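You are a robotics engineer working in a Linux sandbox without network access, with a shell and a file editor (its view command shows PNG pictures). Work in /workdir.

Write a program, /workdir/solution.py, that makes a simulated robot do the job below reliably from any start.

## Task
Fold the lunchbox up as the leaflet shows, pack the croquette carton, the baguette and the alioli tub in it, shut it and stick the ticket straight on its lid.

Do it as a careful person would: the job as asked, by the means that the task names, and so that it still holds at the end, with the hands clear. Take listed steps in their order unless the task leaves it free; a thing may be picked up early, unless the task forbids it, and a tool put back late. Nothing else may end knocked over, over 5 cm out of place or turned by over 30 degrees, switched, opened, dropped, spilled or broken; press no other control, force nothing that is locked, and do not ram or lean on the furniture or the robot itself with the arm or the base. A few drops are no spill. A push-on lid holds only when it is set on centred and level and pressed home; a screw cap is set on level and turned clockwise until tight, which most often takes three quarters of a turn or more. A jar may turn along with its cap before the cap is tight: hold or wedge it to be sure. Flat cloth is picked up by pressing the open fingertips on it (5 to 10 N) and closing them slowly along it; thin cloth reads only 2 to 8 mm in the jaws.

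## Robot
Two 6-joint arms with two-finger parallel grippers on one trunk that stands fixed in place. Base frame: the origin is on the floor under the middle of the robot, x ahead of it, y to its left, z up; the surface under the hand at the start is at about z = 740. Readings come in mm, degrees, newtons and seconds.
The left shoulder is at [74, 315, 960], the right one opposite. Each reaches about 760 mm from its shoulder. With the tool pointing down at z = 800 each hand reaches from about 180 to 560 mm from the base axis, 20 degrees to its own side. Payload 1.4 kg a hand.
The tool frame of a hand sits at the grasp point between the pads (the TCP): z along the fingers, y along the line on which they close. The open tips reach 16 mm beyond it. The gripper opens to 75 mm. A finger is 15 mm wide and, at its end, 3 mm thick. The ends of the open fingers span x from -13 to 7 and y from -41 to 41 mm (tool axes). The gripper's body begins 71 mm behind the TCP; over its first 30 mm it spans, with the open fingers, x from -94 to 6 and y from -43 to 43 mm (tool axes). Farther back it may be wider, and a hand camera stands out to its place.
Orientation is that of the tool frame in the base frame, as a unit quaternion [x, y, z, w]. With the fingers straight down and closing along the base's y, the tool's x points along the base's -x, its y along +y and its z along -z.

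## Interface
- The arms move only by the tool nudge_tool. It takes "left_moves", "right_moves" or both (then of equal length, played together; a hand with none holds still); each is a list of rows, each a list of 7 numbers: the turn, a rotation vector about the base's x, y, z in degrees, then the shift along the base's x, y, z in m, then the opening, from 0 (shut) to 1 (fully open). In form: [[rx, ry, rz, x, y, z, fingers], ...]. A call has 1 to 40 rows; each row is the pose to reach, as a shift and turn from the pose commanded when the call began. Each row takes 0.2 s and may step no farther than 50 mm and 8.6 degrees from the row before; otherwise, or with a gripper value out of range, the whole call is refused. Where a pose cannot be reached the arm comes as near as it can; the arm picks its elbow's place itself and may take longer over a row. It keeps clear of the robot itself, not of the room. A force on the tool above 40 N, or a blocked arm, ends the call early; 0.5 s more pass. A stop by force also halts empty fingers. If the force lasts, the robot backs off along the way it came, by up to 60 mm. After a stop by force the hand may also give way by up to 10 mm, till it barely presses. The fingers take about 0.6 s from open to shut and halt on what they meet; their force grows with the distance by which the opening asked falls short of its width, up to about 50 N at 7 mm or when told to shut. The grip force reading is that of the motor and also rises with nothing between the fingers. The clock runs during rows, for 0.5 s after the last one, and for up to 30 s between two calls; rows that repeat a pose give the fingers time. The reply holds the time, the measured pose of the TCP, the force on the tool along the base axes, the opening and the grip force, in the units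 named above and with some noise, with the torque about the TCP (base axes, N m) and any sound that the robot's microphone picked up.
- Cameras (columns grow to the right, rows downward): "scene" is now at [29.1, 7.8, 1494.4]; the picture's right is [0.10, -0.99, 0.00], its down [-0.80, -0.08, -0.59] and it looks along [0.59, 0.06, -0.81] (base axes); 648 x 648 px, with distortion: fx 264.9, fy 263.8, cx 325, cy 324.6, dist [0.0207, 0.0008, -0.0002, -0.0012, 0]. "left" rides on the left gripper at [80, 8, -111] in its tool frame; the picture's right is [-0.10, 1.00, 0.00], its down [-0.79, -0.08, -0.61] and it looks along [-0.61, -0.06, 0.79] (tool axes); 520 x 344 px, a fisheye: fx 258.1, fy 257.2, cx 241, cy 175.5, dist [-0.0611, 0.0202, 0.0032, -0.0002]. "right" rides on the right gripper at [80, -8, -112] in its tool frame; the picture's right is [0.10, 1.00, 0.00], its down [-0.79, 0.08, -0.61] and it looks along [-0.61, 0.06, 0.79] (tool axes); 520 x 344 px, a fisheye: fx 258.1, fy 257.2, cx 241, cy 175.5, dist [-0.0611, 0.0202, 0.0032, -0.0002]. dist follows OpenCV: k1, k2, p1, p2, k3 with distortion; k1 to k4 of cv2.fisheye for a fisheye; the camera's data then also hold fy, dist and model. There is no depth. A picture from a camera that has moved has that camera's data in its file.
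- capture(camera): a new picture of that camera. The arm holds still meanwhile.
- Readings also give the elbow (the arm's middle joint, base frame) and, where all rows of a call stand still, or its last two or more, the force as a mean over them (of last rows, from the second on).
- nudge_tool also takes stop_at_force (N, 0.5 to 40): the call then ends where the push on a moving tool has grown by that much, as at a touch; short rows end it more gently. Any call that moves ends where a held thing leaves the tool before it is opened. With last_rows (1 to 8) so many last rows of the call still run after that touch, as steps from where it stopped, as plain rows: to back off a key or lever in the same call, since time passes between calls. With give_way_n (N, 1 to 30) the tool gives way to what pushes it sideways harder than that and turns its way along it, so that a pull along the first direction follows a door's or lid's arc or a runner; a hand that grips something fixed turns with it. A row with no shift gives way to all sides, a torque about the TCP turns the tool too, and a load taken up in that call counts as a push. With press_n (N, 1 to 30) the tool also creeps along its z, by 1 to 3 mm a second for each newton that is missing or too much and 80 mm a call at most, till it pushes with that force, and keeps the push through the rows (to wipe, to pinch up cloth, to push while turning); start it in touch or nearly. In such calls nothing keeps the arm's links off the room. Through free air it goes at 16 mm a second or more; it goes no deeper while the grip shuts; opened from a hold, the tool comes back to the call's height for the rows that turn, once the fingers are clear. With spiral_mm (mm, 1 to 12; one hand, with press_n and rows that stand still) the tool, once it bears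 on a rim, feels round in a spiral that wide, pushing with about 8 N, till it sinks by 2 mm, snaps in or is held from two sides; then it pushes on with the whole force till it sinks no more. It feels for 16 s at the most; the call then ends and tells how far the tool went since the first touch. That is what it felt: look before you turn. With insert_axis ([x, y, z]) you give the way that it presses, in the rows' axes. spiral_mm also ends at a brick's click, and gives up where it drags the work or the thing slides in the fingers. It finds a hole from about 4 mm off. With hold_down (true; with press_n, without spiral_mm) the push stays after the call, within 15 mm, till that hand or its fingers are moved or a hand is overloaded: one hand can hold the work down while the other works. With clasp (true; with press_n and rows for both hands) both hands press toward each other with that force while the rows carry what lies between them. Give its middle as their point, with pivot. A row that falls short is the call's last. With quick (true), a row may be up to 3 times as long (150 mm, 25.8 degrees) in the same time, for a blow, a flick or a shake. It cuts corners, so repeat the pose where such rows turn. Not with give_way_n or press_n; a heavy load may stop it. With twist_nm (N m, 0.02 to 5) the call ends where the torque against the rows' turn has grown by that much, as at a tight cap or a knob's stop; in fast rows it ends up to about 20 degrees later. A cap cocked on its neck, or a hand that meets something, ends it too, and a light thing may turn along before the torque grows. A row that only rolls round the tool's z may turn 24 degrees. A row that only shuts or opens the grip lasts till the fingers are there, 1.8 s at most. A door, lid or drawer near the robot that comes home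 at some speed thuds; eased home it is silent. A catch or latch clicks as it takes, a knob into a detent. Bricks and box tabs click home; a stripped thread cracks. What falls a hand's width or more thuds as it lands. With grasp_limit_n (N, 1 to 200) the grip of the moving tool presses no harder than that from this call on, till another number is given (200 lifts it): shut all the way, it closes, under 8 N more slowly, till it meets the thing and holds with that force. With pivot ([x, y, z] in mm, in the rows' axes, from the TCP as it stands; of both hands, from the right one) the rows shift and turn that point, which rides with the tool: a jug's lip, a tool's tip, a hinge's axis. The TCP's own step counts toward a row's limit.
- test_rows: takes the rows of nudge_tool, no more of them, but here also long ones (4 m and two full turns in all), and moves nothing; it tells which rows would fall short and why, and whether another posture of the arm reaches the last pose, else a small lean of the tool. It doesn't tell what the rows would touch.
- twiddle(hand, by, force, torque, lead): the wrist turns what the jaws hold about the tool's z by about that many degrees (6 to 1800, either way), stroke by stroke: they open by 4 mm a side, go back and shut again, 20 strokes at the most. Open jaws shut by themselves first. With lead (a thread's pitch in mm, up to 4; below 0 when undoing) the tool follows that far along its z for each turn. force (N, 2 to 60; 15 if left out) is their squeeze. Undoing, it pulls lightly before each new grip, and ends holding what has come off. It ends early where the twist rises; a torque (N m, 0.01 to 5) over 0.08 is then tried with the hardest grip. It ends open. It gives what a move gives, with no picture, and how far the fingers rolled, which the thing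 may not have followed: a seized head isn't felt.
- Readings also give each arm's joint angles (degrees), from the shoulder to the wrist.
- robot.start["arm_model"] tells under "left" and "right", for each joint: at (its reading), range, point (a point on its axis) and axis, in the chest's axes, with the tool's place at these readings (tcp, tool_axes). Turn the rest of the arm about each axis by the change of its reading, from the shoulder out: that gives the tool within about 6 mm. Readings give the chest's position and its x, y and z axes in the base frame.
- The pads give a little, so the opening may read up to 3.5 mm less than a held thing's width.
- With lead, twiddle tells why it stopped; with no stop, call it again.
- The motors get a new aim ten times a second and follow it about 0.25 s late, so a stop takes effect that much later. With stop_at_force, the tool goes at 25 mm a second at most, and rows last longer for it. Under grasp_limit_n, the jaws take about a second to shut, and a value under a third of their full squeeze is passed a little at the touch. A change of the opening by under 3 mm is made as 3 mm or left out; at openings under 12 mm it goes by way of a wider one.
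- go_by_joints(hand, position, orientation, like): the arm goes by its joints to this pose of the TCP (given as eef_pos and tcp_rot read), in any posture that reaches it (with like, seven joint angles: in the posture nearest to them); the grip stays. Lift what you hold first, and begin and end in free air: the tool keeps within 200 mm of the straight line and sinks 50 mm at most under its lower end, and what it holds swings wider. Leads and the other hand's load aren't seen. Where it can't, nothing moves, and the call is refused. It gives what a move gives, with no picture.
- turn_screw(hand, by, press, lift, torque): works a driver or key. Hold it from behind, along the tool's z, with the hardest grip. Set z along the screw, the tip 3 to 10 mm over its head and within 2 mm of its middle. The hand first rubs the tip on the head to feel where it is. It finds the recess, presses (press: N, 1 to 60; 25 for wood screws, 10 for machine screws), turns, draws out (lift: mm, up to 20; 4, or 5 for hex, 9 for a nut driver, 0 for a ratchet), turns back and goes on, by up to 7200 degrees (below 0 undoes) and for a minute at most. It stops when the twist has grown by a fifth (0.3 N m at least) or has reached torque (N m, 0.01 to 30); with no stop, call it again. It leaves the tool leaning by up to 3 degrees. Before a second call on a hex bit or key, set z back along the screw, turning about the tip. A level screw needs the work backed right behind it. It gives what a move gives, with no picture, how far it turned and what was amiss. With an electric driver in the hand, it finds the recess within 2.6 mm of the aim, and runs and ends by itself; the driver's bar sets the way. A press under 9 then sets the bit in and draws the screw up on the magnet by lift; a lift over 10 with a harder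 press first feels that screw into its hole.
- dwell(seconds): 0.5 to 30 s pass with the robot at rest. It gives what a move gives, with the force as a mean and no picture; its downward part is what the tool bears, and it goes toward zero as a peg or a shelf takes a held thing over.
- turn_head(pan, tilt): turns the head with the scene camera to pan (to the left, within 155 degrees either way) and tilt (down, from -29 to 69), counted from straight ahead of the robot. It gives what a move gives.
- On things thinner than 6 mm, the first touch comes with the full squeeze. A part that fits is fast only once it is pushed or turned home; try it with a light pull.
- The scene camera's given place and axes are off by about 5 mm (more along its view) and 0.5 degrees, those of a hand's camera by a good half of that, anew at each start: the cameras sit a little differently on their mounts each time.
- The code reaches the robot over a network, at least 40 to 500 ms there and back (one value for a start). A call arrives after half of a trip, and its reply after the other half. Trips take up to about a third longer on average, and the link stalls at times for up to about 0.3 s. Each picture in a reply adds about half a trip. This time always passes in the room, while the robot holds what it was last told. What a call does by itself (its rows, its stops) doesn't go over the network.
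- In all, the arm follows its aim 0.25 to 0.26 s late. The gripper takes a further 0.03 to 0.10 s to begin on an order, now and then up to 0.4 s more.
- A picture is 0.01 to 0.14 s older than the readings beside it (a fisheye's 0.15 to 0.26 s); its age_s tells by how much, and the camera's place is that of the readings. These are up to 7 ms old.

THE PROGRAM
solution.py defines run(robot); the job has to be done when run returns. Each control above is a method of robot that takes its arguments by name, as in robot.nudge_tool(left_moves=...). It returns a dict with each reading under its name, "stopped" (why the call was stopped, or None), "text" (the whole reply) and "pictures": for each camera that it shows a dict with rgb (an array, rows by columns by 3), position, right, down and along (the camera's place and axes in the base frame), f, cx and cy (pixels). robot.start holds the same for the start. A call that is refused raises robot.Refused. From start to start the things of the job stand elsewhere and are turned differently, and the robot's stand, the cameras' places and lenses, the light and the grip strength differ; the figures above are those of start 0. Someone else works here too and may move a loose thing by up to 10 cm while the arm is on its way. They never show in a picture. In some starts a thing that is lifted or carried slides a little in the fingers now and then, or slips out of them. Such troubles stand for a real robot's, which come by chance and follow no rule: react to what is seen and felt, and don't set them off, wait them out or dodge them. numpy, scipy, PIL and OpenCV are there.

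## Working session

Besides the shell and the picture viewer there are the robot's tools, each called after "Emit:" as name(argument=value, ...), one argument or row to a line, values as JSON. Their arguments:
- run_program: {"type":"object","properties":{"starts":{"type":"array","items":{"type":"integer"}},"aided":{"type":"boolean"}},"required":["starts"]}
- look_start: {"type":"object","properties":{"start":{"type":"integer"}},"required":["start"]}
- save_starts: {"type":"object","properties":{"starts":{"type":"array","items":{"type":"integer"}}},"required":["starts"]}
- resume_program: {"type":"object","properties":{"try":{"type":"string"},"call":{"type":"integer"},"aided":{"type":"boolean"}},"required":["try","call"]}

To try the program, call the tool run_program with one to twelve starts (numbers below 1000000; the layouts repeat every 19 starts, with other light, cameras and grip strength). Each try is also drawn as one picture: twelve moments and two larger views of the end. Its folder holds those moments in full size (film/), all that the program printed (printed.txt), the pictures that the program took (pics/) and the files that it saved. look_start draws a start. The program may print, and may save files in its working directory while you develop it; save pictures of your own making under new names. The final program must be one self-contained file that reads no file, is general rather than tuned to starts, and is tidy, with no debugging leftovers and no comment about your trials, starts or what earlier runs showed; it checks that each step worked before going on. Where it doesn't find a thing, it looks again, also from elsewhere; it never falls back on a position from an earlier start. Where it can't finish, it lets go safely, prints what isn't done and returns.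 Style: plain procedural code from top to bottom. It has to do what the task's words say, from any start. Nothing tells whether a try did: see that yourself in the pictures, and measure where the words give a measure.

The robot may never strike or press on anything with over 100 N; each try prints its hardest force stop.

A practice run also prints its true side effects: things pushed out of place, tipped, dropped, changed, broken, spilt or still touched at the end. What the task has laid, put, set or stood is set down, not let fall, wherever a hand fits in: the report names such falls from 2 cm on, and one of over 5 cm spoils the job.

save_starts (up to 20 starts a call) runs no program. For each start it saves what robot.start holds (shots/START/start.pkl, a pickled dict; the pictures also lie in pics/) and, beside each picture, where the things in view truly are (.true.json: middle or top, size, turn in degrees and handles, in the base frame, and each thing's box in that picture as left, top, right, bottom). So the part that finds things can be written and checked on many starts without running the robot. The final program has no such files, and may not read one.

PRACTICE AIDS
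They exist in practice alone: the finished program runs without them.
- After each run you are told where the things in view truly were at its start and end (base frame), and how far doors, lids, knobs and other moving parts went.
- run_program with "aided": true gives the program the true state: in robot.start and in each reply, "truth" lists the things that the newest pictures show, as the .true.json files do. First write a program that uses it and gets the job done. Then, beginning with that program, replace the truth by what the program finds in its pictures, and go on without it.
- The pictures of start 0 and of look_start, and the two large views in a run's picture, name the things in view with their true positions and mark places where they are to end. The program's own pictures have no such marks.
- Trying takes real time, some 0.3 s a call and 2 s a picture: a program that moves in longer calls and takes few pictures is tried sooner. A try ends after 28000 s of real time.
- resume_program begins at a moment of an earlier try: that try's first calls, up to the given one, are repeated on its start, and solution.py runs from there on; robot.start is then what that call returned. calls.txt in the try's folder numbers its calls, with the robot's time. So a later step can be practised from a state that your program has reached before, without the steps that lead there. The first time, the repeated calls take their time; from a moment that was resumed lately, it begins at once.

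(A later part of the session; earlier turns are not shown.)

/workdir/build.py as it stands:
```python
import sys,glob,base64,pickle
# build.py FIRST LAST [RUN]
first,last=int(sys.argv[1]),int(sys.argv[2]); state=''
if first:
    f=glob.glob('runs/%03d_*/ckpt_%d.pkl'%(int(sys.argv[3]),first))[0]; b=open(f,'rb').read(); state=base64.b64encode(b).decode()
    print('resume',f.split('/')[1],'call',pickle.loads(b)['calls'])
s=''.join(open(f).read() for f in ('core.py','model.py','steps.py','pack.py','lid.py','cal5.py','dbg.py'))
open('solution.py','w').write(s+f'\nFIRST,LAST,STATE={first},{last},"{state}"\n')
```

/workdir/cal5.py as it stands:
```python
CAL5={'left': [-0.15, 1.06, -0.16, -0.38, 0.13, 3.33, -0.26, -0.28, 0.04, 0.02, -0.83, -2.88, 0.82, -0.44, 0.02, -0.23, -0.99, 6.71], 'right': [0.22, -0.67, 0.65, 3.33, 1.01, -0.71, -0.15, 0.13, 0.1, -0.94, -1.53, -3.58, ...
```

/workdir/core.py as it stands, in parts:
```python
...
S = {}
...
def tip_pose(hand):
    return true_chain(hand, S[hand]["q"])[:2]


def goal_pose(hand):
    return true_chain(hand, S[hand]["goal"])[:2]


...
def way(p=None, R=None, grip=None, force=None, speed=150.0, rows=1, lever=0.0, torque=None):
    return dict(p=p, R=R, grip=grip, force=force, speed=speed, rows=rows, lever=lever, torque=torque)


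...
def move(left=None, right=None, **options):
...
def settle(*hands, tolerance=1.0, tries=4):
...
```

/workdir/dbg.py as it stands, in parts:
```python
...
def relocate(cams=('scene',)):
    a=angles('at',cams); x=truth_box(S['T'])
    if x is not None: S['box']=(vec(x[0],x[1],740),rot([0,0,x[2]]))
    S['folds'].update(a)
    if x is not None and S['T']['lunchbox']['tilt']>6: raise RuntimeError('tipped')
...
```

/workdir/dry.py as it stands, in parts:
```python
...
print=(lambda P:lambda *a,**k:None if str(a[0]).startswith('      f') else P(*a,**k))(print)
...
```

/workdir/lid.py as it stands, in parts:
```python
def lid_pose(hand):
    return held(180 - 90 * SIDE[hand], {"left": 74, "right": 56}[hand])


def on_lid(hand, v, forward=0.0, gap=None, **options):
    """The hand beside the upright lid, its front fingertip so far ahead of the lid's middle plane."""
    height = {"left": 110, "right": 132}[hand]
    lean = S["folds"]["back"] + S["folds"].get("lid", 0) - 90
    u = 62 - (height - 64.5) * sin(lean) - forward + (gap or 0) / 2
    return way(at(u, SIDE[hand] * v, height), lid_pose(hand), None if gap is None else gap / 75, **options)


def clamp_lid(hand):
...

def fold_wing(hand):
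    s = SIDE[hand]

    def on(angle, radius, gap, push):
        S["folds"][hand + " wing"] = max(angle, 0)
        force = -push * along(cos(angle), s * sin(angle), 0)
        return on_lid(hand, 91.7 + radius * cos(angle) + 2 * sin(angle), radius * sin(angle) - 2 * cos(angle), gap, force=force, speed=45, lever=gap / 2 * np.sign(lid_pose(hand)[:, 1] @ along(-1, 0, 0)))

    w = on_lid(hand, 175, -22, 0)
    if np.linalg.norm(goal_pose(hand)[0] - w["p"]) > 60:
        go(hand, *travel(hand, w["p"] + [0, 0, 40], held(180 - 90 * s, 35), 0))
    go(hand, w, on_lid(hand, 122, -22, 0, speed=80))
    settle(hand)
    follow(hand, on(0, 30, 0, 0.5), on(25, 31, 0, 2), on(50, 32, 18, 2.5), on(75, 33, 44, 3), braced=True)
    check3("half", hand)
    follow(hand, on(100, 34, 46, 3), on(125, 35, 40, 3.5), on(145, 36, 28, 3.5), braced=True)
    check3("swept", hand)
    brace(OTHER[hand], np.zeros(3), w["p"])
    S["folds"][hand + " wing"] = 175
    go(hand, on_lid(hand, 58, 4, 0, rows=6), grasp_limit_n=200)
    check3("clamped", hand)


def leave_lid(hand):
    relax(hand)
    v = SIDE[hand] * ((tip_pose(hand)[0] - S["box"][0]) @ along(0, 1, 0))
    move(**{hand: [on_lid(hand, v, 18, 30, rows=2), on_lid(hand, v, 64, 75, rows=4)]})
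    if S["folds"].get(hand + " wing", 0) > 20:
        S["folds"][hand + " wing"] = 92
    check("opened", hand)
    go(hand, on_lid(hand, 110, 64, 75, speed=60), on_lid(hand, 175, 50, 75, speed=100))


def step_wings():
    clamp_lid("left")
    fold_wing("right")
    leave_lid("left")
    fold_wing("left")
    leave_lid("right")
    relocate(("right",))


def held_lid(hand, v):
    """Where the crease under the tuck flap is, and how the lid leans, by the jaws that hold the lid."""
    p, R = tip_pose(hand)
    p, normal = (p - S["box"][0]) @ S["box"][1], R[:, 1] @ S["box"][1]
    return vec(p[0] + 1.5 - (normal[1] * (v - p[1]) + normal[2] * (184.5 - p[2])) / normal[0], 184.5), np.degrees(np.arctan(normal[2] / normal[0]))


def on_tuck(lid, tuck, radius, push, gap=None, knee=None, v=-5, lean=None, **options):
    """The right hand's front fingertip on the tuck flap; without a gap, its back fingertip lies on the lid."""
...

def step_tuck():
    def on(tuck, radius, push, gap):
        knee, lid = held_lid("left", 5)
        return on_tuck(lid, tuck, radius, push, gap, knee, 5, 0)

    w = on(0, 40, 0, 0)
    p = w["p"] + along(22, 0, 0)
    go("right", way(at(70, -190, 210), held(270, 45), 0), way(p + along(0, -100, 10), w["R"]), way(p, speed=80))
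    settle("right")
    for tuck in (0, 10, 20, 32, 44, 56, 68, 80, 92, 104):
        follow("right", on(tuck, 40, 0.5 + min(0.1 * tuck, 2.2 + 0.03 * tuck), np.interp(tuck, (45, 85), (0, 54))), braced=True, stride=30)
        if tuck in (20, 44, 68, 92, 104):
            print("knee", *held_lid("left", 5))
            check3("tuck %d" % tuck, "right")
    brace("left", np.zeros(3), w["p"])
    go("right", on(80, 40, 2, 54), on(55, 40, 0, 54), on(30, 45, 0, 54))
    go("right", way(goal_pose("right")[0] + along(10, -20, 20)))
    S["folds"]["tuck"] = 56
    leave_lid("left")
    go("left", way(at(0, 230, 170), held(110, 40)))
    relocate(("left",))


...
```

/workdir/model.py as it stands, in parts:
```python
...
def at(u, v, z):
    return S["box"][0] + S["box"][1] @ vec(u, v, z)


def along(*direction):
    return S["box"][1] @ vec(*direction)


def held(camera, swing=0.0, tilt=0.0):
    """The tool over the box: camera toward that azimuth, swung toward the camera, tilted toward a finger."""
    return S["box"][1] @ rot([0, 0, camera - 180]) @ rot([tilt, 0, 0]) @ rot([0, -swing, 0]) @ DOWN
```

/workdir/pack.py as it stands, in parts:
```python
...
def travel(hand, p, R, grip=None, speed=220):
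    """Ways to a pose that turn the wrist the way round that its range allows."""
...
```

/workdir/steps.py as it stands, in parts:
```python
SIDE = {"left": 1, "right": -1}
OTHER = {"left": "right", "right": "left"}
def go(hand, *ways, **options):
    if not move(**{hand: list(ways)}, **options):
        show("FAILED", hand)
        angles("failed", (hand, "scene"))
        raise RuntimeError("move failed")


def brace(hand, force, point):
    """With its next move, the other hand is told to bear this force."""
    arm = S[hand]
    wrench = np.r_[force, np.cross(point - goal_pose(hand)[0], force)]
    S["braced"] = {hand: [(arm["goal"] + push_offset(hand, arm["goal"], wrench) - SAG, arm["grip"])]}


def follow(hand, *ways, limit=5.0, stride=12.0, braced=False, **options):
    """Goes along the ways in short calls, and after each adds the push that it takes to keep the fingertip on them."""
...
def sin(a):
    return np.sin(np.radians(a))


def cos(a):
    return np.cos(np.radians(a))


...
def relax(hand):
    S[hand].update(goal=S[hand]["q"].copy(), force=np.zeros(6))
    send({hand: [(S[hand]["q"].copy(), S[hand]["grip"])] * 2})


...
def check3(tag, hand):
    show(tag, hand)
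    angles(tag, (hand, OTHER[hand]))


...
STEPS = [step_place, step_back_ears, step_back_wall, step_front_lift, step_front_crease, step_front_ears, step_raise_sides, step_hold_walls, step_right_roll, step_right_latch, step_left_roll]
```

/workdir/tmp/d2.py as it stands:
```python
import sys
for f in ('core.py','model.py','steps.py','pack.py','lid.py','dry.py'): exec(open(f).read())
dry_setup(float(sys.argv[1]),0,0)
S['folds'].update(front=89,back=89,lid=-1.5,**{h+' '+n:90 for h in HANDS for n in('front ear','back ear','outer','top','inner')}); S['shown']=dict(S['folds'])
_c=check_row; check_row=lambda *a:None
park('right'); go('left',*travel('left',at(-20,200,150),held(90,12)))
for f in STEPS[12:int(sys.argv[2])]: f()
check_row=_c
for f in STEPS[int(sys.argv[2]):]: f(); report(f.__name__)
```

View /workdir/tmp/a.png

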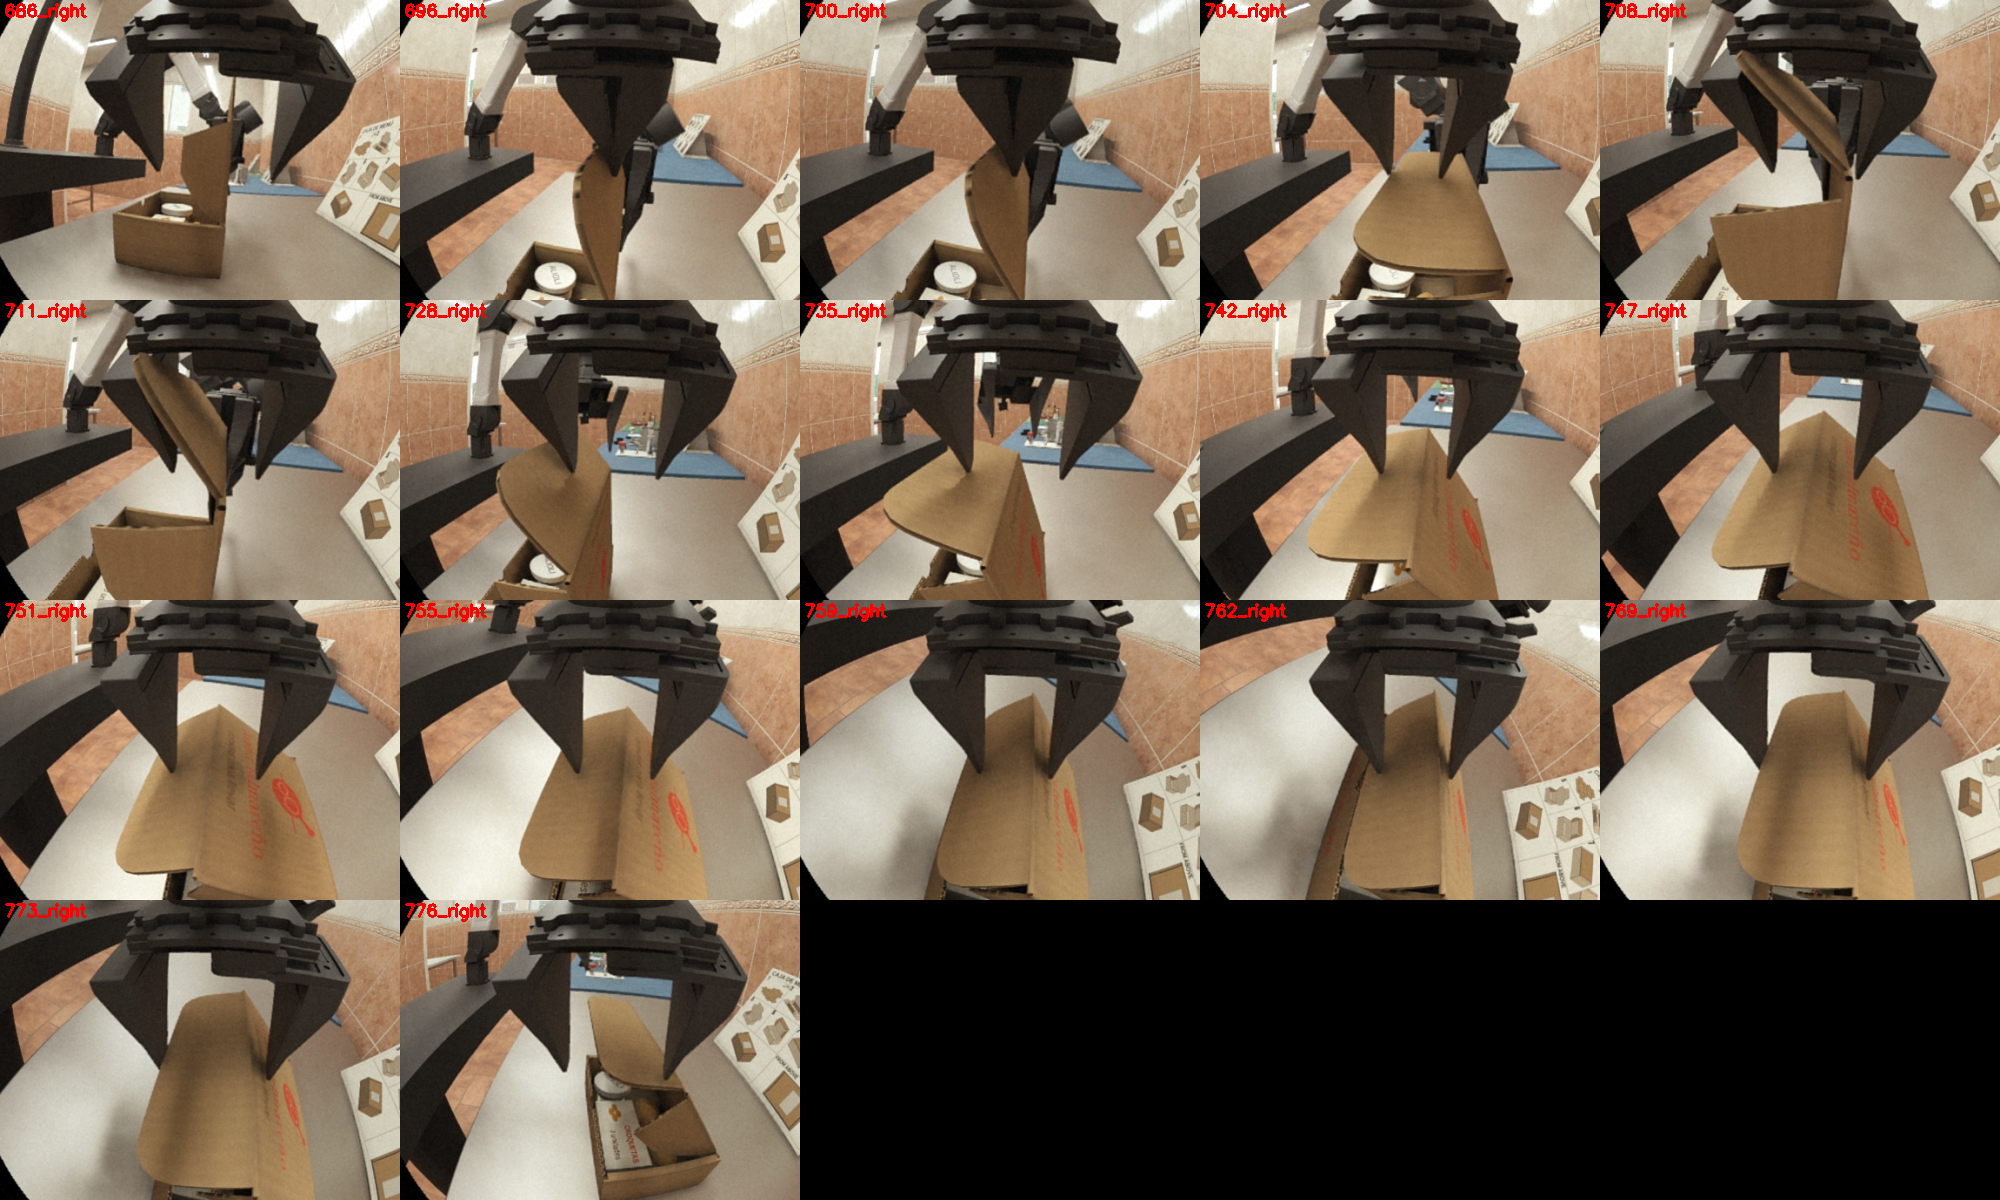

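```bash
cd /workdir && cp lid.py tmp/lid_old1.py && python3 - <<'E'
s=open('lid.py').read()
a=s.index("def fold_wing"); b=s.index("def leave_lid")
s=s[:a]+'''def fold_wing(hand, top):
    s = SIDE[hand]

    def on(angle, radius, gap, push):
        S["folds"][hand + " wing"] = max(angle, 0)
        force = -push * along(cos(angle), s * sin(angle), 0)
        return on_lid(hand, 91.7 + radius * cos(angle) + 2 * sin(angle), radius * sin(angle) - 2 * cos(angle), gap, force=force, speed=45, lever=gap / 2 * np.sign(lid_pose(hand)[:, 1] @ along(-1, 0, 0)))

    w = on_lid(hand, 175, -22, 0)
    if np.linalg.norm(goal_pose(hand)[0] - w["p"]) > 60:
        go(hand, *travel(hand, w["p"] + [0, 0, 40], held(180 - 90 * s, 35), 0))
    go(hand, w, on_lid(hand, 122, -22, 0, speed=80))
    settle(hand)
    follow(hand, on(0, 30, 0, 0.5), on(25, 31, 0, 2), on(50, 32, 18, 2.5), on(75, 33, 44, 2.5), braced=True, limit=2.5)
    check3("half", hand)
    follow(hand, on(100, 34, 46, 2.5), on(125, 35, 38, 2.5), braced=True, limit=2.5)
    check3("swept", hand)
    follow(hand, on(top, 36, 36 * sin(top) + 3.5, 1.2), braced=True, limit=2.5)
    check3("over", hand)
    brace(OTHER[hand], np.zeros(3), w["p"])


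'''+s[b:]
a=s.index("def step_wings"); b=s.index("def held_lid")
s=s[:a]+'''def step_right_wing():
    clamp_lid("left")
    fold_wing("right", 150)
    leave_lid("right")
    relocate(("right",))


'''+s[b:]
a=s.index("def step_tuck")
s=s[:a]+'''def step_crease_tuck():
    def on(tuck, radius, push):
        knee, lid = held_lid("left", 15)
        return on_tuck(lid, tuck, radius, push, 0, knee, 15, 0)

    w = on(0, 38, 0)
    p = w["p"] + along(22, 0, 0)
    go("right", way(at(70, -190, 210), held(270, 45), 0), way(p + along(0, -100, 10), w["R"]), way(p, speed=80))
    settle("right")
    for tuck in (0, 10, 20, 30, 40, 50, 60, 68):
        follow("right", on(tuck, 36, np.interp(tuck, (0, 20, 40, 68), (1, 4.5, 4.5, 3.5))), braced=True, stride=30, limit=3)
        print("knee", *held_lid("left", 15), "push", S["right"]["force"][:3] @ S["box"][1], S["right"]["extra"] @ S["box"][1])
        check3("tuck %d" % tuck, "right")
    brace("left", np.zeros(3), w["p"])
    go("right", on(45, 38, 0), on(10, 50, 0))
    go("right", way(goal_pose("right")[0] + along(0, -10, 35)))
    S["folds"]["tuck"] = 38
    relocate(("right",))


def step_left_wing():
    knee, lid = held_lid("left", 10)
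    angle = lid + S["folds"]["tuck"]
    R = held(270, 30, -angle)

    def on(radius):
        return at(knee[0] - radius * sin(angle), 10, knee[1] + radius * cos(angle))

    go("right", way(on(80) + along(0, -25, 0), R, 0.6))
    settle("right")
    go("right", way(on(12), speed=60))
    settle("right")
    go("right", way(grip=0, rows=5), grasp_limit_n=200)
    check3("handle", "right")
    leave_lid("left")
    fold_wing("left", 150)
    leave_lid("left")
    relax("right")
    move(right=[way(grip=0.5, rows=3)])
    go("right", way(on(80), speed=80))
    relocate(("left",))


def step_fold_tuck():
    lid, tuck = S["folds"]["back"] + S["folds"].get("lid", 0) - 90, S["folds"]["tuck"]
    w = on_tuck(lid, tuck - 22, 38, 0, 52)
    go("right", way(w["p"] + [0, 0, 45], w["R"], w["grip"]), w)
    settle("right")
    for lid, tuck, push, gap in ((lid, tuck, 0.3, 52), (8, 55, 2, 52), (8, 70, 3, 52), (4, 85, 4, 50), (0, 100, 4.5, 46), (0, 120, 4, 38), (0, 140, 2.5, None), (0, 155, 1.5, None)):
        follow("right", on_tuck(lid, tuck, 38, push, gap, lean=0), limit=2.5)
        check3("lid %d %d" % (lid, tuck), "right")
    relax("right")
    p = tip_pose("right")[0]
    move(right=[way(p + along(-8, 0, 0), grip=0.55, rows=3), way(p + along(-22, 0, 5), grip=1, rows=3)])
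    S["folds"]["tuck"] = 107
    go("right", way(p + along(-22, -10, 70), speed=80))
    relocate(("right", "left"))


def on_top(lid, press, radius=92):
    """The right hand's closed fingertips on the outside of the lid."""
    S["folds"]["lid"] = lid
    R = held(270, np.interp(lid, (10, 60), (42, 15)), np.interp(lid, (0, 30), (12, 0)))
    normal = along(cos(lid), 0, sin(lid))
    return way(at(62 - radius * sin(lid), -5, 64.5 + radius * cos(lid)) + 3.5 * normal, R, 0, -press * normal, speed=45)


def step_shut():
    lid = S["folds"]["back"] + S["folds"].get("lid", 0) - 90
    w = on_top(lid - 12, 0)
    go("right", way(w["p"] + along(0, -10, 65), w["R"], 0), w)
    settle("right")
    for lid, press in ((15, 0.7), (30, 1), (45, 1.3), (55, 1.5), (63, 1.7), (70, 2), (80, 2.5), (88, 3)):
        follow("right", on_top(lid, press), limit=3)
        check3("lid %d" % lid, "right")
    go("right", on_top(90, 10), dict(on_top(90, 10), rows=3))
    check3("pressed", "right")
    go("right", way(rows=3), way(goal_pose("right")[0] + [0, 0, 25], speed=40), way(at(0, -60, 230), held(250, 35)))
    S["robot"].dwell(seconds=3)
    check3("shut", "right")


STEPS += [step_right_wing, step_crease_tuck, step_left_wing, step_fold_tuck, step_shut]
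'''
open('lid.py','w').write(s)
E
python3 tmp/d2.py 394 12 | grep -v knee; python3 build.py 12 16 57
```

```text
== step_right_wing t=50 l:[  -5   17   87    9   16 -109]..[ 16  45 108  63  73 -62] r:[ -7  -5  74  25  34 -90]..[ 17  38 110  69  88 -12]
     left lid 0 finger [ 64.  79. 110.]
     left left wing 0 finger [ 64.  79. 110.]
     right lid 0 finger [ 56. -62. 132.]
     right tuck 0 finger [ 55. -67. 132.]
     right right wing 0 finger [  77. -122.  132.]
== step_crease_tuck t=69 r:[  0  29  50  47  38 -89]..[ 32  44  91  73  55 -50]
     left lid 0 finger [ 64.  79. 110.]
     left left wing 0 finger [ 64.  79. 110.]
     right tuck 0 finger [ 74.  15. 221.]
== step_left_wing t=115 r:[ 31   2  64   9  59 -58]..[ 47  29 111  60  93 -53] l:[  -6   32   83   -4   16 -110]..[ 12  49 118  66  20 -53]
     left lid 0 finger [ 64.  79. 110.]
     left left wing 0 finger [ 64.  79. 110.]
     right tuck 0 finger [ 58.  10. 194.]
== step_fold_tuck t=141 r:[ 26   9  40  26  53 -56]..[ 44  43 101  75  86 -53]
     right lid 0 finger [ 49.  -5. 162.]
     right tuck 0 finger [ 82.  -5. 222.]
MISS right 31 [480. -15. 958.] [ 23.  62.  15.  86.  47. -58.]
== step_shut t=177 r:[ 23  11  15  42  47 -58]..[ 44  62  95  86  79 -35]
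     right lid 0 finger [ 89.  -5. 161.]
     right tuck 0 finger [ 91.  -5. 169.]
resume 057_start5 call 544
```

```bash
cd /workdir && python3 - <<'E'
s=open('lid.py').read()
s=s.replace('''    """The right hand's closed fingertips on the outside of the lid."""''','''    """The right hand's back fingertip on the outside of the lid."""''')
s=s.replace("""    R = held(270, np.interp(lid, (10, 60), (42, 15)), np.interp(lid, (0, 30), (12, 0)))
""","""    R = held(270, np.interp(lid, (10, 60), (42, 15)))
""")
s=s.replace("""+ 3.5 * normal, R, 0, -press * normal, speed=45)""","""+ 1.5 * normal - along(37.5, 0, 0), R, 1, -press * normal, speed=45, lever=37.5 * np.sign(R[:, 1] @ along(1, 0, 0)))""")
s=s.replace("""    w = on_top(lid - 12, 0)
    go("right", way(w["p"] + along(0, -10, 65), w["R"], 0), w)""","""    w = on_top(lid - 5, 0)
    go("right", way(w["p"] + along(0, -10, 55), w["R"], 1), w)""").replace("def on_top(lid, press, radius=92)","def on_top(lid, press, radius=98)")
open('lid.py','w').write(s)
E
python3 tmp/d2.py 394 15 | grep -v knee; python3 build.py 12 16 57
```

```text
== step_fold_tuck t=141 r:[ 26   9  40  26  53 -56]..[ 44  43 101  75  86 -53]
     right lid 0 finger [ 49.  -5. 162.]
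     right tuck 0 finger [ 82.  -5. 222.]
== step_shut t=175 r:[ 28  11  78  36  54 -54]..[ 48  31 102  52  80 -35]
     right lid 0 finger [  1.  -5. 160.]
     right tuck 0 finger [ 36.  -5. 162.]
resume 057_start5 call 544
```

Emit:
resume_program(
  try="057_start5",
  call=544,
  aided=true,
)

```text
start 5: the program ran to its end; ended at 804 s after 218 calls; force stops 0; side effects: none; picture: runs/060_start5/film.png
truly, at the start (base frame, mm): lunchbox middle [352.0, 15.0, 741.0], turned -94.0 degrees; croquette carton middle [649.0, 225.0, 756.0], turned -86.0 degrees; lunchbox inside top [356.0, 14.0, 743.0], turned -94.0 degrees; baguette middle [661.0, 354.0, 755.0], turned 151.0 degrees; alioli tub middle [465.0, 390.0, 762.0], turned 42.0 degrees; ticket middle [598.0, -298.0, 815.0], turned -98.0 degrees; lunchbox left inner wall middle [365.0, 218.0, 741.0], turned to 0.0 degrees (shut 90.0, open 0.0); lunchbox right front ear middle [252.0, -107.0, 741.0], turned to -0.0 degrees (shut 90.0, open 0.0); lunchbox left wall top middle [363.0, 184.0, 741.0], turned to 0.0 degrees (shut 90.0, open 0.0); lunchbox left outer wall middle [361.0, 149.0, 741.0], turned to 0.0 degrees (shut 90.0, open 0.0); lunchbox front wall middle [260.0, 21.0, 741.0], turned to 0.0 degrees (shut 90.0, open 0.0); lunchbox right outer wall middle [343.0, -120.0, 741.0], turned to 0.0 degrees (shut 90.0, open 0.0); lunchbox right wall top middle [341.0, -155.0, 741.0], turned to 0.0 degrees (shut 90.0, open 0.0); lunchbox left back ear middle [452.0, 136.0, 741.0], turned to 0.0 degrees (shut 90.0, open 0.0); lunchbox left front ear middle [269.0, 148.0, 741.0], turned to -0.0 degrees (shut 90.0, open 0.0); lunchbox right inner wall middle [339.0, -189.0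, 741.0], turned to 0.0 degrees (shut 90.0, open 0.0)
truly, at the end (base frame, mm): lunchbox middle [340.0, -10.0, 741.0], turned -100.0 degrees; croquette carton middle [311.0, -30.0, 759.0], turned -100.0 degrees; lunchbox left wall top middle [357.0, 88.0, 805.0], turned to 87.9 degrees (shut 90.0, open 0.0); lunchbox tuck flap middle [276.0, 1.0, 882.0], turned to 6.8 degrees (shut 90.0, open 0.0); lunchbox left lid wing middle [352.0, 82.0, 818.0], turned to 88.2 degrees (shut 90.0, open 0.0); lunchbox left outer wall middle [358.0, 92.0, 773.0], turned to 89.6 degrees (shut 90.0, open 0.0); lunchbox lid middle [350.0, -12.0, 837.0], turned to 55.8 degrees (shut 90.0, open 0.0); lunchbox right lid wing middle [320.0, -101.0, 818.0], turned to 88.2 degrees (shut 90.0, open 0.0); lunchbox right wall top middle [323.0, -109.0, 805.0], turned to 90.0 degrees (shut 90.0, open 0.0); lunchbox right outer wall middle [322.0, -112.0, 773.0], turned to 89.6 degrees (shut 90.0, open 0.0); lunchbox back wall middle [400.0, -21.0, 773.0], turned to 91.2 degrees (shut 90.0, open 0.0); lunchbox front wall middle [279.0, 1.0, 773.0], turned to 89.5 degrees (shut 90.0, open 0.0); leaflet middle [814.0, 65.0, 873.0], turned -92.0 degrees; label feeder middle [641.0, -303.0, 777.0], turned -98.0 degrees
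truly, parts that move: lunchbox left inner wall turns from 90 (shut) to 0 (open) degrees: 0 at the start, 0 to 92.4 on the way, 91.5 at the end; lunchbox right front ear turns from 90 (shut) to 0 (open) degrees: -0 at the start, -0 to 89.5 on the way, 89.5 at the end; lunchbox left wall top turns from 90 (shut) to 0 (open) degrees: 0 at the start, 0 to 88.2 on the way, 87.9 at the end; lunchbox left outer wall turns from 90 (shut) to 0 (open) degrees: 0 at the start, 0 to 89.6 on the way, 89.6 at the end; lunchbox front wall turns from 90 (shut) to 0 (open) degrees: 0 at the start, 0 to 89.5 on the way, 89.5 at the end; lunchbox right outer wall turns from 90 (shut) to 0 (open) degrees: 0 at the start, 0 to 89.6 on the way, 89.6 at the end; lunchbox right wall top turns from 90 (shut) to 0 (open) degrees: 0 at the start, 0 to 90 on the way, 90 at the end; lunchbox left back ear turns from 90 (shut) to 0 (open) degrees: 0 at the start, 0 to 0 on the way, 0 at the end
90 RT=90 RW=78 tuck=9
  ## at #715 [357.1  -4.1  -8.2]  back=91 LI=92 LO=90 LT=87 LW=80 lid=9 RBE=90 RT=90 RW=78 tuck=8
===== 16 step_shut call 715
  ## at #716 [357.1  -4.1  -8.2]  back=91 LI=92 LO=90 LT=87 LW=80 lid=9 RBE=90 RT=90 RW=78 tuck=8
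lid 15 t=778 r tip [  5.2  -2.2 161.2] err [4.6 2.8 1.7] rot 1.0 F [2. 1. 1.] M [3. 0. 0.] gap 74.7
  ## lid 15 #725 [344.7  -9.7  -9. ] tilt 1 back=91 front=90 LI=91 LO=90 LT=88 LW=87 lid=40 RT=90 RW=87 tuck=9
lid 30 t=782 r tip [-28.1  -9.9 152.3] err [-4.9 -4.9  2.2] rot 1.4 F [-1. -2.  1.] M [5. 5. 5.] gap 74.7
  ## lid 30 #730 [343.4  -9.2  -9.1] tilt 11 back=91 front=90 LO=90 LT=88 LW=88 lid=46 RI=89 RT=90 RW=88 tuck=9
lid 45 t=785 r tip [-42.2  -5.9 135.1] err [ 1.6 -0.9  0.2] rot 0.5 F [ 0. -3.  0.] M [3. 7. 4.] gap 74.7
  ## lid 45 #735 [343.1  -9.3  -9. ] tilt 12 back=91 front=90 LT=88 LW=88 lid=56 RI=89 RO=90 RT=90 RW=88 tuck=9
lid 55 t=787 r tip [-57.2  -4.  117. ] err [-2.3  1.  -4.9] rot 1.0 F [-1. -2.  1.] M [-4.  6.  2.] gap 74.7
  ## lid 55 #739 [341.3  -9.   -8.9] tilt 17 back=91 front=90 LT=88 LW=88 lid=64 RI=89 RO=90 RT=90 RW=88 tuck=9
lid 63 t=789 r tip [-59.9  -4.  113.9] err [2.3 1.  3.6] rot 1.0 F [-0. -2.  1.] M [-4.  5.  6.] gap 74.7
  ## lid 63 #743 [341.   -9.   -8.9] tilt 18 back=91 front=90 LT=88 LW=88 lid=65 RI=89 RO=90 RT=90 RW=88 tuck=9
lid 70 t=791 r tip [-65.   -4.2 100. ] err [2.1 0.8 0.6] rot 0.4 F [ 1. -1.  3.] M [-5.  1.  3.] gap 74.7
  ## lid 70 #746 [339.1  -8.8  -9.1] tilt 17 back=91 front=90 LT=88 LW=89 lid=72 RI=89 RO=90 RT=90 RW=89 tuck=9
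lid 80 t=793 r tip [-72.1  -8.   84.2] err [-0.4 -3.   1.2] rot 0.6 F [ 0. -1.  2.] M [-6.  2.  1.] gap 74.7
  ## lid 80 #750 [339.8 -10.3  -9.9]  front=90 LT=88 LW=89 lid=81 RFE=90 RI=89 RO=90 RT=90 RW=89 tuck=9
lid 88 t=795 r tip [-73.1  -6.5  70.9] err [ 0.3 -1.5  1.5] rot 0.4 F [ 1. -1.  2.] M [-12.  -7.   1.] gap 74.7
  ## lid 88 #754 [339.8 -10.3  -9.9]  front=90 LT=88 LW=89 lid=86 RFE=90 RI=89 RO=90 RT=90 RW=89 tuck=9
pressed t=797 r tip [-74.7  -5.8  65.8] err [-1.2 -0.8 -0.2] rot 0.5 F [-1.  0. 13.] M [-10. -46.   7.] gap 74.7
  ## pressed #757 [339.8 -10.2  -9.7]  front=90 LI=92 LT=88 LW=89 lid=88 RFE=90 RI=89 RT=90 RW=89 tuck=7
shut t=800 r tip [  2.7 -61.2 232.4] err [ 2.7 -1.2  2.4] rot 1.1 F [-1. -1. -1.] M [ 4. -5.  1.] gap 74.7
  ## shut #761 [340. -10. -10.]  LI=92 LO=90 LT=88 LW=88 lid=56 RI=89 RO=90 RT=90 RW=88 tuck=7
  ## at #762 [339.8 -10.2 -10. ]  back=91 front=90 LO=90 LT=88 LW=88 lid=56 RO=90 RT=90 RW=88 tuck=7
```

```bash
cd /workdir && head -78 runs/060_start5/printed.txt | sed -e 's/LI=92 //; s/LO=90 //; s/LT=87 //; s/RI=89 //; s/RO=90 //; s/RT=90 //; s/front=90 //' | cut -c1-150; python3 tmp/sheet.py 60 r 5 25 5
```

```text
===== 12 step_right_wing call 544
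  ## at #545 [394.6  -0.5   1.4]  back=89 front=89 lid=-1 RT=90
clamped t=644 l tip [ 63.6  78.6 110.7] err [-0.  -0.4  0.7] rot 0.4 F [-1. -1. -0.] M [13.  3.  3.] gap 2.1
  ## clamped #556 [394.6  -0.8   1.4]  back=89 front=89 RT=90
half t=663 r tip [ 52.9 -99.4 135.4] err [-2.1  2.8  3.4] rot 0.9 F [-1. -4. -0.] M [-9. -7.  5.] gap 44.1
  ## half #573 [392.9   0.4  -0.6]  back=90 LW=4 RW=77
swept t=667 r tip [ 56.  -75.1 132.1] err [ 2.5 -1.9  0.1] rot 0.5 F [-0. -2.  0.] M [1. 4. 9.] gap 38.7
  ## swept #579 [396.   -1.7   1.1]  LW=2 RW=127
over t=669 r tip [ 57.7 -69.3 130.3] err [ 2.4 -7.7 -1.7] rot 1.1 F [ 1. -2. -0.] M [ 3.  2. 10.] gap 21.3
  ## over #583 [398.   -1.3   2.2]  RW=143
opened t=673 r tip [ 38.  -71.3 129.8] err [ 0.2 -1.4 -2.2] rot 0.8 F [ 4.  0. -0.] M [0. 1. 0.] gap 74.7
  ## opened #586 [398.   -1.    2.2]  RW=78
  ## at #588 [397.6  -1.    1.9]  back=90 RW=78
===== 13 step_crease_tuck call 588
  ## at #589 [397.6  -1.    1.9]  back=90 RW=78
knee [ 65.2 184.5] 0.038601016352714006 push [-1. -0. -0.] [-0.2  0.2 -0.1]
tuck 0 t=683 r tip [ 68.   13.8 221. ] err [ 2.4 -1.2  0.5] rot 0.4 F [ 4. -0.  1.] M [-2. -1.  3.] gap 0.0
  ## tuck 0 #597 [397.6  -0.5   1.4]  back=90 front=89 RW=78 tuck=5
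knee [ 65.4 184.5] 0.43884859094620776 push [-2.9  0.2 -0.6] [-0.1  0.3 -0.1]
tuck 10 t=684 r tip [ 59.6  14.3 219.8] err [-0.8 -0.7 -0.4] rot 0.7 F [6. 0. 2.] M [ 2. -0.  7.] gap 0.0
  ## tuck 10 #600 [397.7   0.2   0.9]  back=90 front=89 LW=1 RW=78 tuck=11
knee [ 65.7 184.5] 0.43910142452471895 push [-4.3  0.3 -1.7] [ 0.1  0.4 -0.1]
tuck 20 t=686 r tip [ 51.7  14.3 217.9] err [-2.5 -0.7 -0.9] rot 1.0 F [ 9. -0.  5.] M [-8.  0.  8.] gap 0.0
  ## tuck 20 #603 [397.3   1.    0.1]  back=90 front=89 LW=2 lid=1 RW=78 tuck=15
knee [ 65.5 184.5] 0.7294540344084246 push [-3.8  0.4 -2.4] [-0.1  0.3  0.2]
tuck 30 t=687 r tip [ 50.4  14.8 215.2] err [ 1.6 -0.2 -1.1] rot 0.4 F [6. 0. 6.] M [-13.   1.   5.] gap 0.0
  ## tuck 30 #606 [397.3   1.    0.1]  back=90 front=89 LFE=90 LW=2 lid=1 RW=78 tuck=17
knee [ 65.2 184.5] 0.9260504071715949 push [-3.5  0.3 -2.8] [-0.9 -0.   0.7]
tuck 40 t=688 r tip [ 49.6  15.2 211.9] err [ 6.5  0.2 -0.8] rot 1.0 F [ 6. -1.  5.] M [-9.  3.  9.] gap 0.0
  ## tuck 40 #609 [397.4   1.   -0.2]  back=90 front=89 LW=3 lid=1 RW=78 tuck=18
knee [ 65.1 184.5] 0.9088062936988286 push [-3.5 -0.  -2.5] [-2.1 -0.5  1.4]
tuck 50 t=689 r tip [ 49.1  15.6 208.2] err [10.9  0.6 -0.1] rot 2.1 F [ 7. -1.  6.] M [-2.  0.  3.] gap 0.0
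  ## tuck 50 #612 [397.3   0.7  -0.3]  back=90 front=89 LW=3 lid=1 RW=78 tuck=20
knee [ 64.3 184.5] 1.0148884520925805 push [-4.  -0.5 -2. ] [-2.9 -0.3  0.8]
tuck 60 t=691 r tip [ 47.   14.9 208.7] err [12.6 -0.1  5.4] rot 2.8 F [8. 0. 6.] M [ -1. -12.   1.] gap 0.0
  ## tuck 60 #615 [396.3   0.2  -0.9]  back=90 front=89 LW=3 lid=1 RW=78 tuck=21
knee [ 64.2 184.5] 1.1131626608087584 push [-4.1 -0.3 -2.4] [-3. -0. -0.]
tuck 68 t=692 r tip [ 46.   15.3 207.5] err [14.8  0.3  8.7] rot 3.4 F [ 8. -2.  8.] M [ 1. -0.  7.] gap 0.0
  ## tuck 68 #618 [396.3   0.2  -0.9]  back=90 front=89 LW=4 lid=1 RW=78 tuck=22
  ## at #621 [395.7  -1.3   0.3]  back=90 front=89 LW=2 RW=78 tuck=8
===== 14 step_left_wing call 621
  ## at #622 [395.7  -1.3   0.3]  back=90 front=89 LW=2 RW=78 tuck=8
handle t=707 r tip [ 62.    9.6 198. ] err [-1.2 -0.4  1.6] rot 0.4 F [0. 1. 1.] M [-12.   1.  15.] gap 2.1
  ## handle #635 [396.7  -2.    0.9]  back=90 front=89 LW=1 RW=78 tuck=8
opened t=710 l tip [ 35.5  77.6 108.2] err [ 0.  -1.7 -1.8] rot 0.5 F [ 3.  2. -1.] M [-3.  4. -2.] gap 74.7
  ## opened #638 [396.7  -2.    0.9]  back=90 front=89 LW=1 RW=78 tuck=8
half t=726 l tip [ 56.9 101.6 112.3] err [ 4.3 -0.5  2.3] rot 1.2 F [ 3.  4. -0.] M [ -6.  -1. -10.] gap 44.4
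  ## half #655 [385.3  -2.8   1.3]  back=89 LW=68 lid=-4 RW=78 tuck=12
swept t=730 l tip [ 52.3  72.2 109.3] err [ 1.1 -1.1 -0.7] rot 0.4 F [1. 3. 0.] M [ 0.  2. -9.] gap 38.4
  ## swept #661 [386.4  -2.    0.9]  back=89 LW=132 lid=-3 RW=78 tuck=12
over t=733 l tip [ 50.5  65.7 108.4] err [-2.6  4.2 -1.6] rot 1.8 F [-0.  3.  0.] M [ -4.   4. -10.] gap 21.6
  ## over #665 [391.8  -2.    0.7]  back=89 LW=145 lid=-1 RW=78 tuck=10
opened t=736 l tip [ 35.8  65.7 108.4] err [ 0.3 -0.8 -1.6] rot 0.5 F [ 3. -1. -2.] M [-5.  4. -5.] gap 75.0
  ## opened #668 [392.4  -2.    0.9]  back=89 LW=80 lid=-1 RW=78 tuck=10
  ## at #673 [392.4  -2.    0.9]  back=89 LW=80 lid=-1 RW=78 tuck=8
===== 15 step_fold_tuck call 673
  ## at #674 [392.4  -2.    0.9]  back=89 LW=80 lid=-1 RW=78 tuck=8
lid -2 8 t=750 r tip [ 87.1  -7.  225.5] err [-2.6 -2.   3.1] rot 1.2 F [3. 1. 1.] M [-5. -6.  0.] gap 52.2
  ## lid -2 8 #683 [392.3  -2.    0.8]  back=90 LW=80 lid=1 RBE=90 RW=78 tuck=8
lid 8 55 t=756 r tip [ 40.3  -4.1 203.1] err [2.2 0.9 1.2] rot 0.8 F [ 2. -1.  1.] M [ 1. -1.  1.] gap 51.9
  ## lid 8 55 #690 [392.3  -2.    0.8] tilt 2 back=91 LW=80 lid=16 RBE=90 RW=78 tuck=9
lid 8 70 t=758 r tip [ 33.   -5.1 187.7] err [-1.4 -0.1 -5. ] rot 0.8 F [ 3. -0.  3.] M [5. 2. 1.] gap 51.9
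  ## lid 8 70 #693 [392.3  -2.    0.8]  back=91 LW=80 lid=23 RW=80 tuck=9
lid 4 85 t=759 r tip [ 37.4  -7.7 182.2] err [-3.2 -2.7 -4.2] rot 1.0 F [-0. -0.  2.] M [4. 8. 0.] gap 48.9
  ## lid 4 85 #696 [392.3  -2.    0.8]  back=91 LW=80 lid=23 RW=80 tuck=9
lid 0 100 t=760 r tip [ 50.5  -7.4 183.4] err [ 3.2 -2.4  4. ] rot 1.1 F [-2.  0.  3.] M [-7. 20. -3.] gap 45.9
  ## lid 0 100 #699 [392.3  -1.7   0.7]  back=91 LW=80 lid=16 RBE=90 RW=78 tuck=9
lid 0 120 t=762 r tip [ 61.1  -5.3 155.9] err [ 13.7  -0.3 -10.9] rot 2.1 F [ 0. -0.  1.] M [ 1. 13.  3.] gap 38.1
  ## lid 0 120 #703 [392.3  -1.7   0.7]  back=91 LW=80 lid=15 RBE=90 RW=78 tuck=9
lid 0 140 t=765 r tip [ 59.1  -6.5 154.5] err [ 9.1 -1.5 -1.8] rot 1.7 F [ 2.  1. -0.] M [-2. -4.  1.] gap 26.7
  ## lid 0 140 #707 [391.6  -2.2   0.2]  back=91 LW=80 lid=15 RBE=90 RW=78 tuck=9
lid 0 155 t=766 r tip [ 57.2  -6.  153.9] err [ 3.2 -1.   3.2] rot 1.1 F [-1. -1.  0.] M [ 3. -1. -2.] gap 18.9
  ## lid 0 155 #710 [391.6  -2.2   0.2]  back=91 LW=80 lid=14 RBE=90 RW=78 tuck=9
  ## at #715 [357.1  -4.1  -8.2]  back=91 LW=80 lid=9 RBE=90 RW=78 tuck=8
===== 16 step_shut call 715
  ## at #716 [357.1  -4.1  -8.2]  back=91 LW=80 lid=9 RBE=90 RW=78 tuck=8
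lid 15 t=778 r tip [  5.2  -2.2 161.2] err [4.6 2.8 1.7] rot 1.0 F [2. 1. 1.] M [3. 0. 0.] gap 74.7
  ## lid 15 #725 [344.7  -9.7  -9. ] tilt 1 back=91 LI=91 LT=88 LW=87 lid=40 RW=87 tuck=9
37 pics
```

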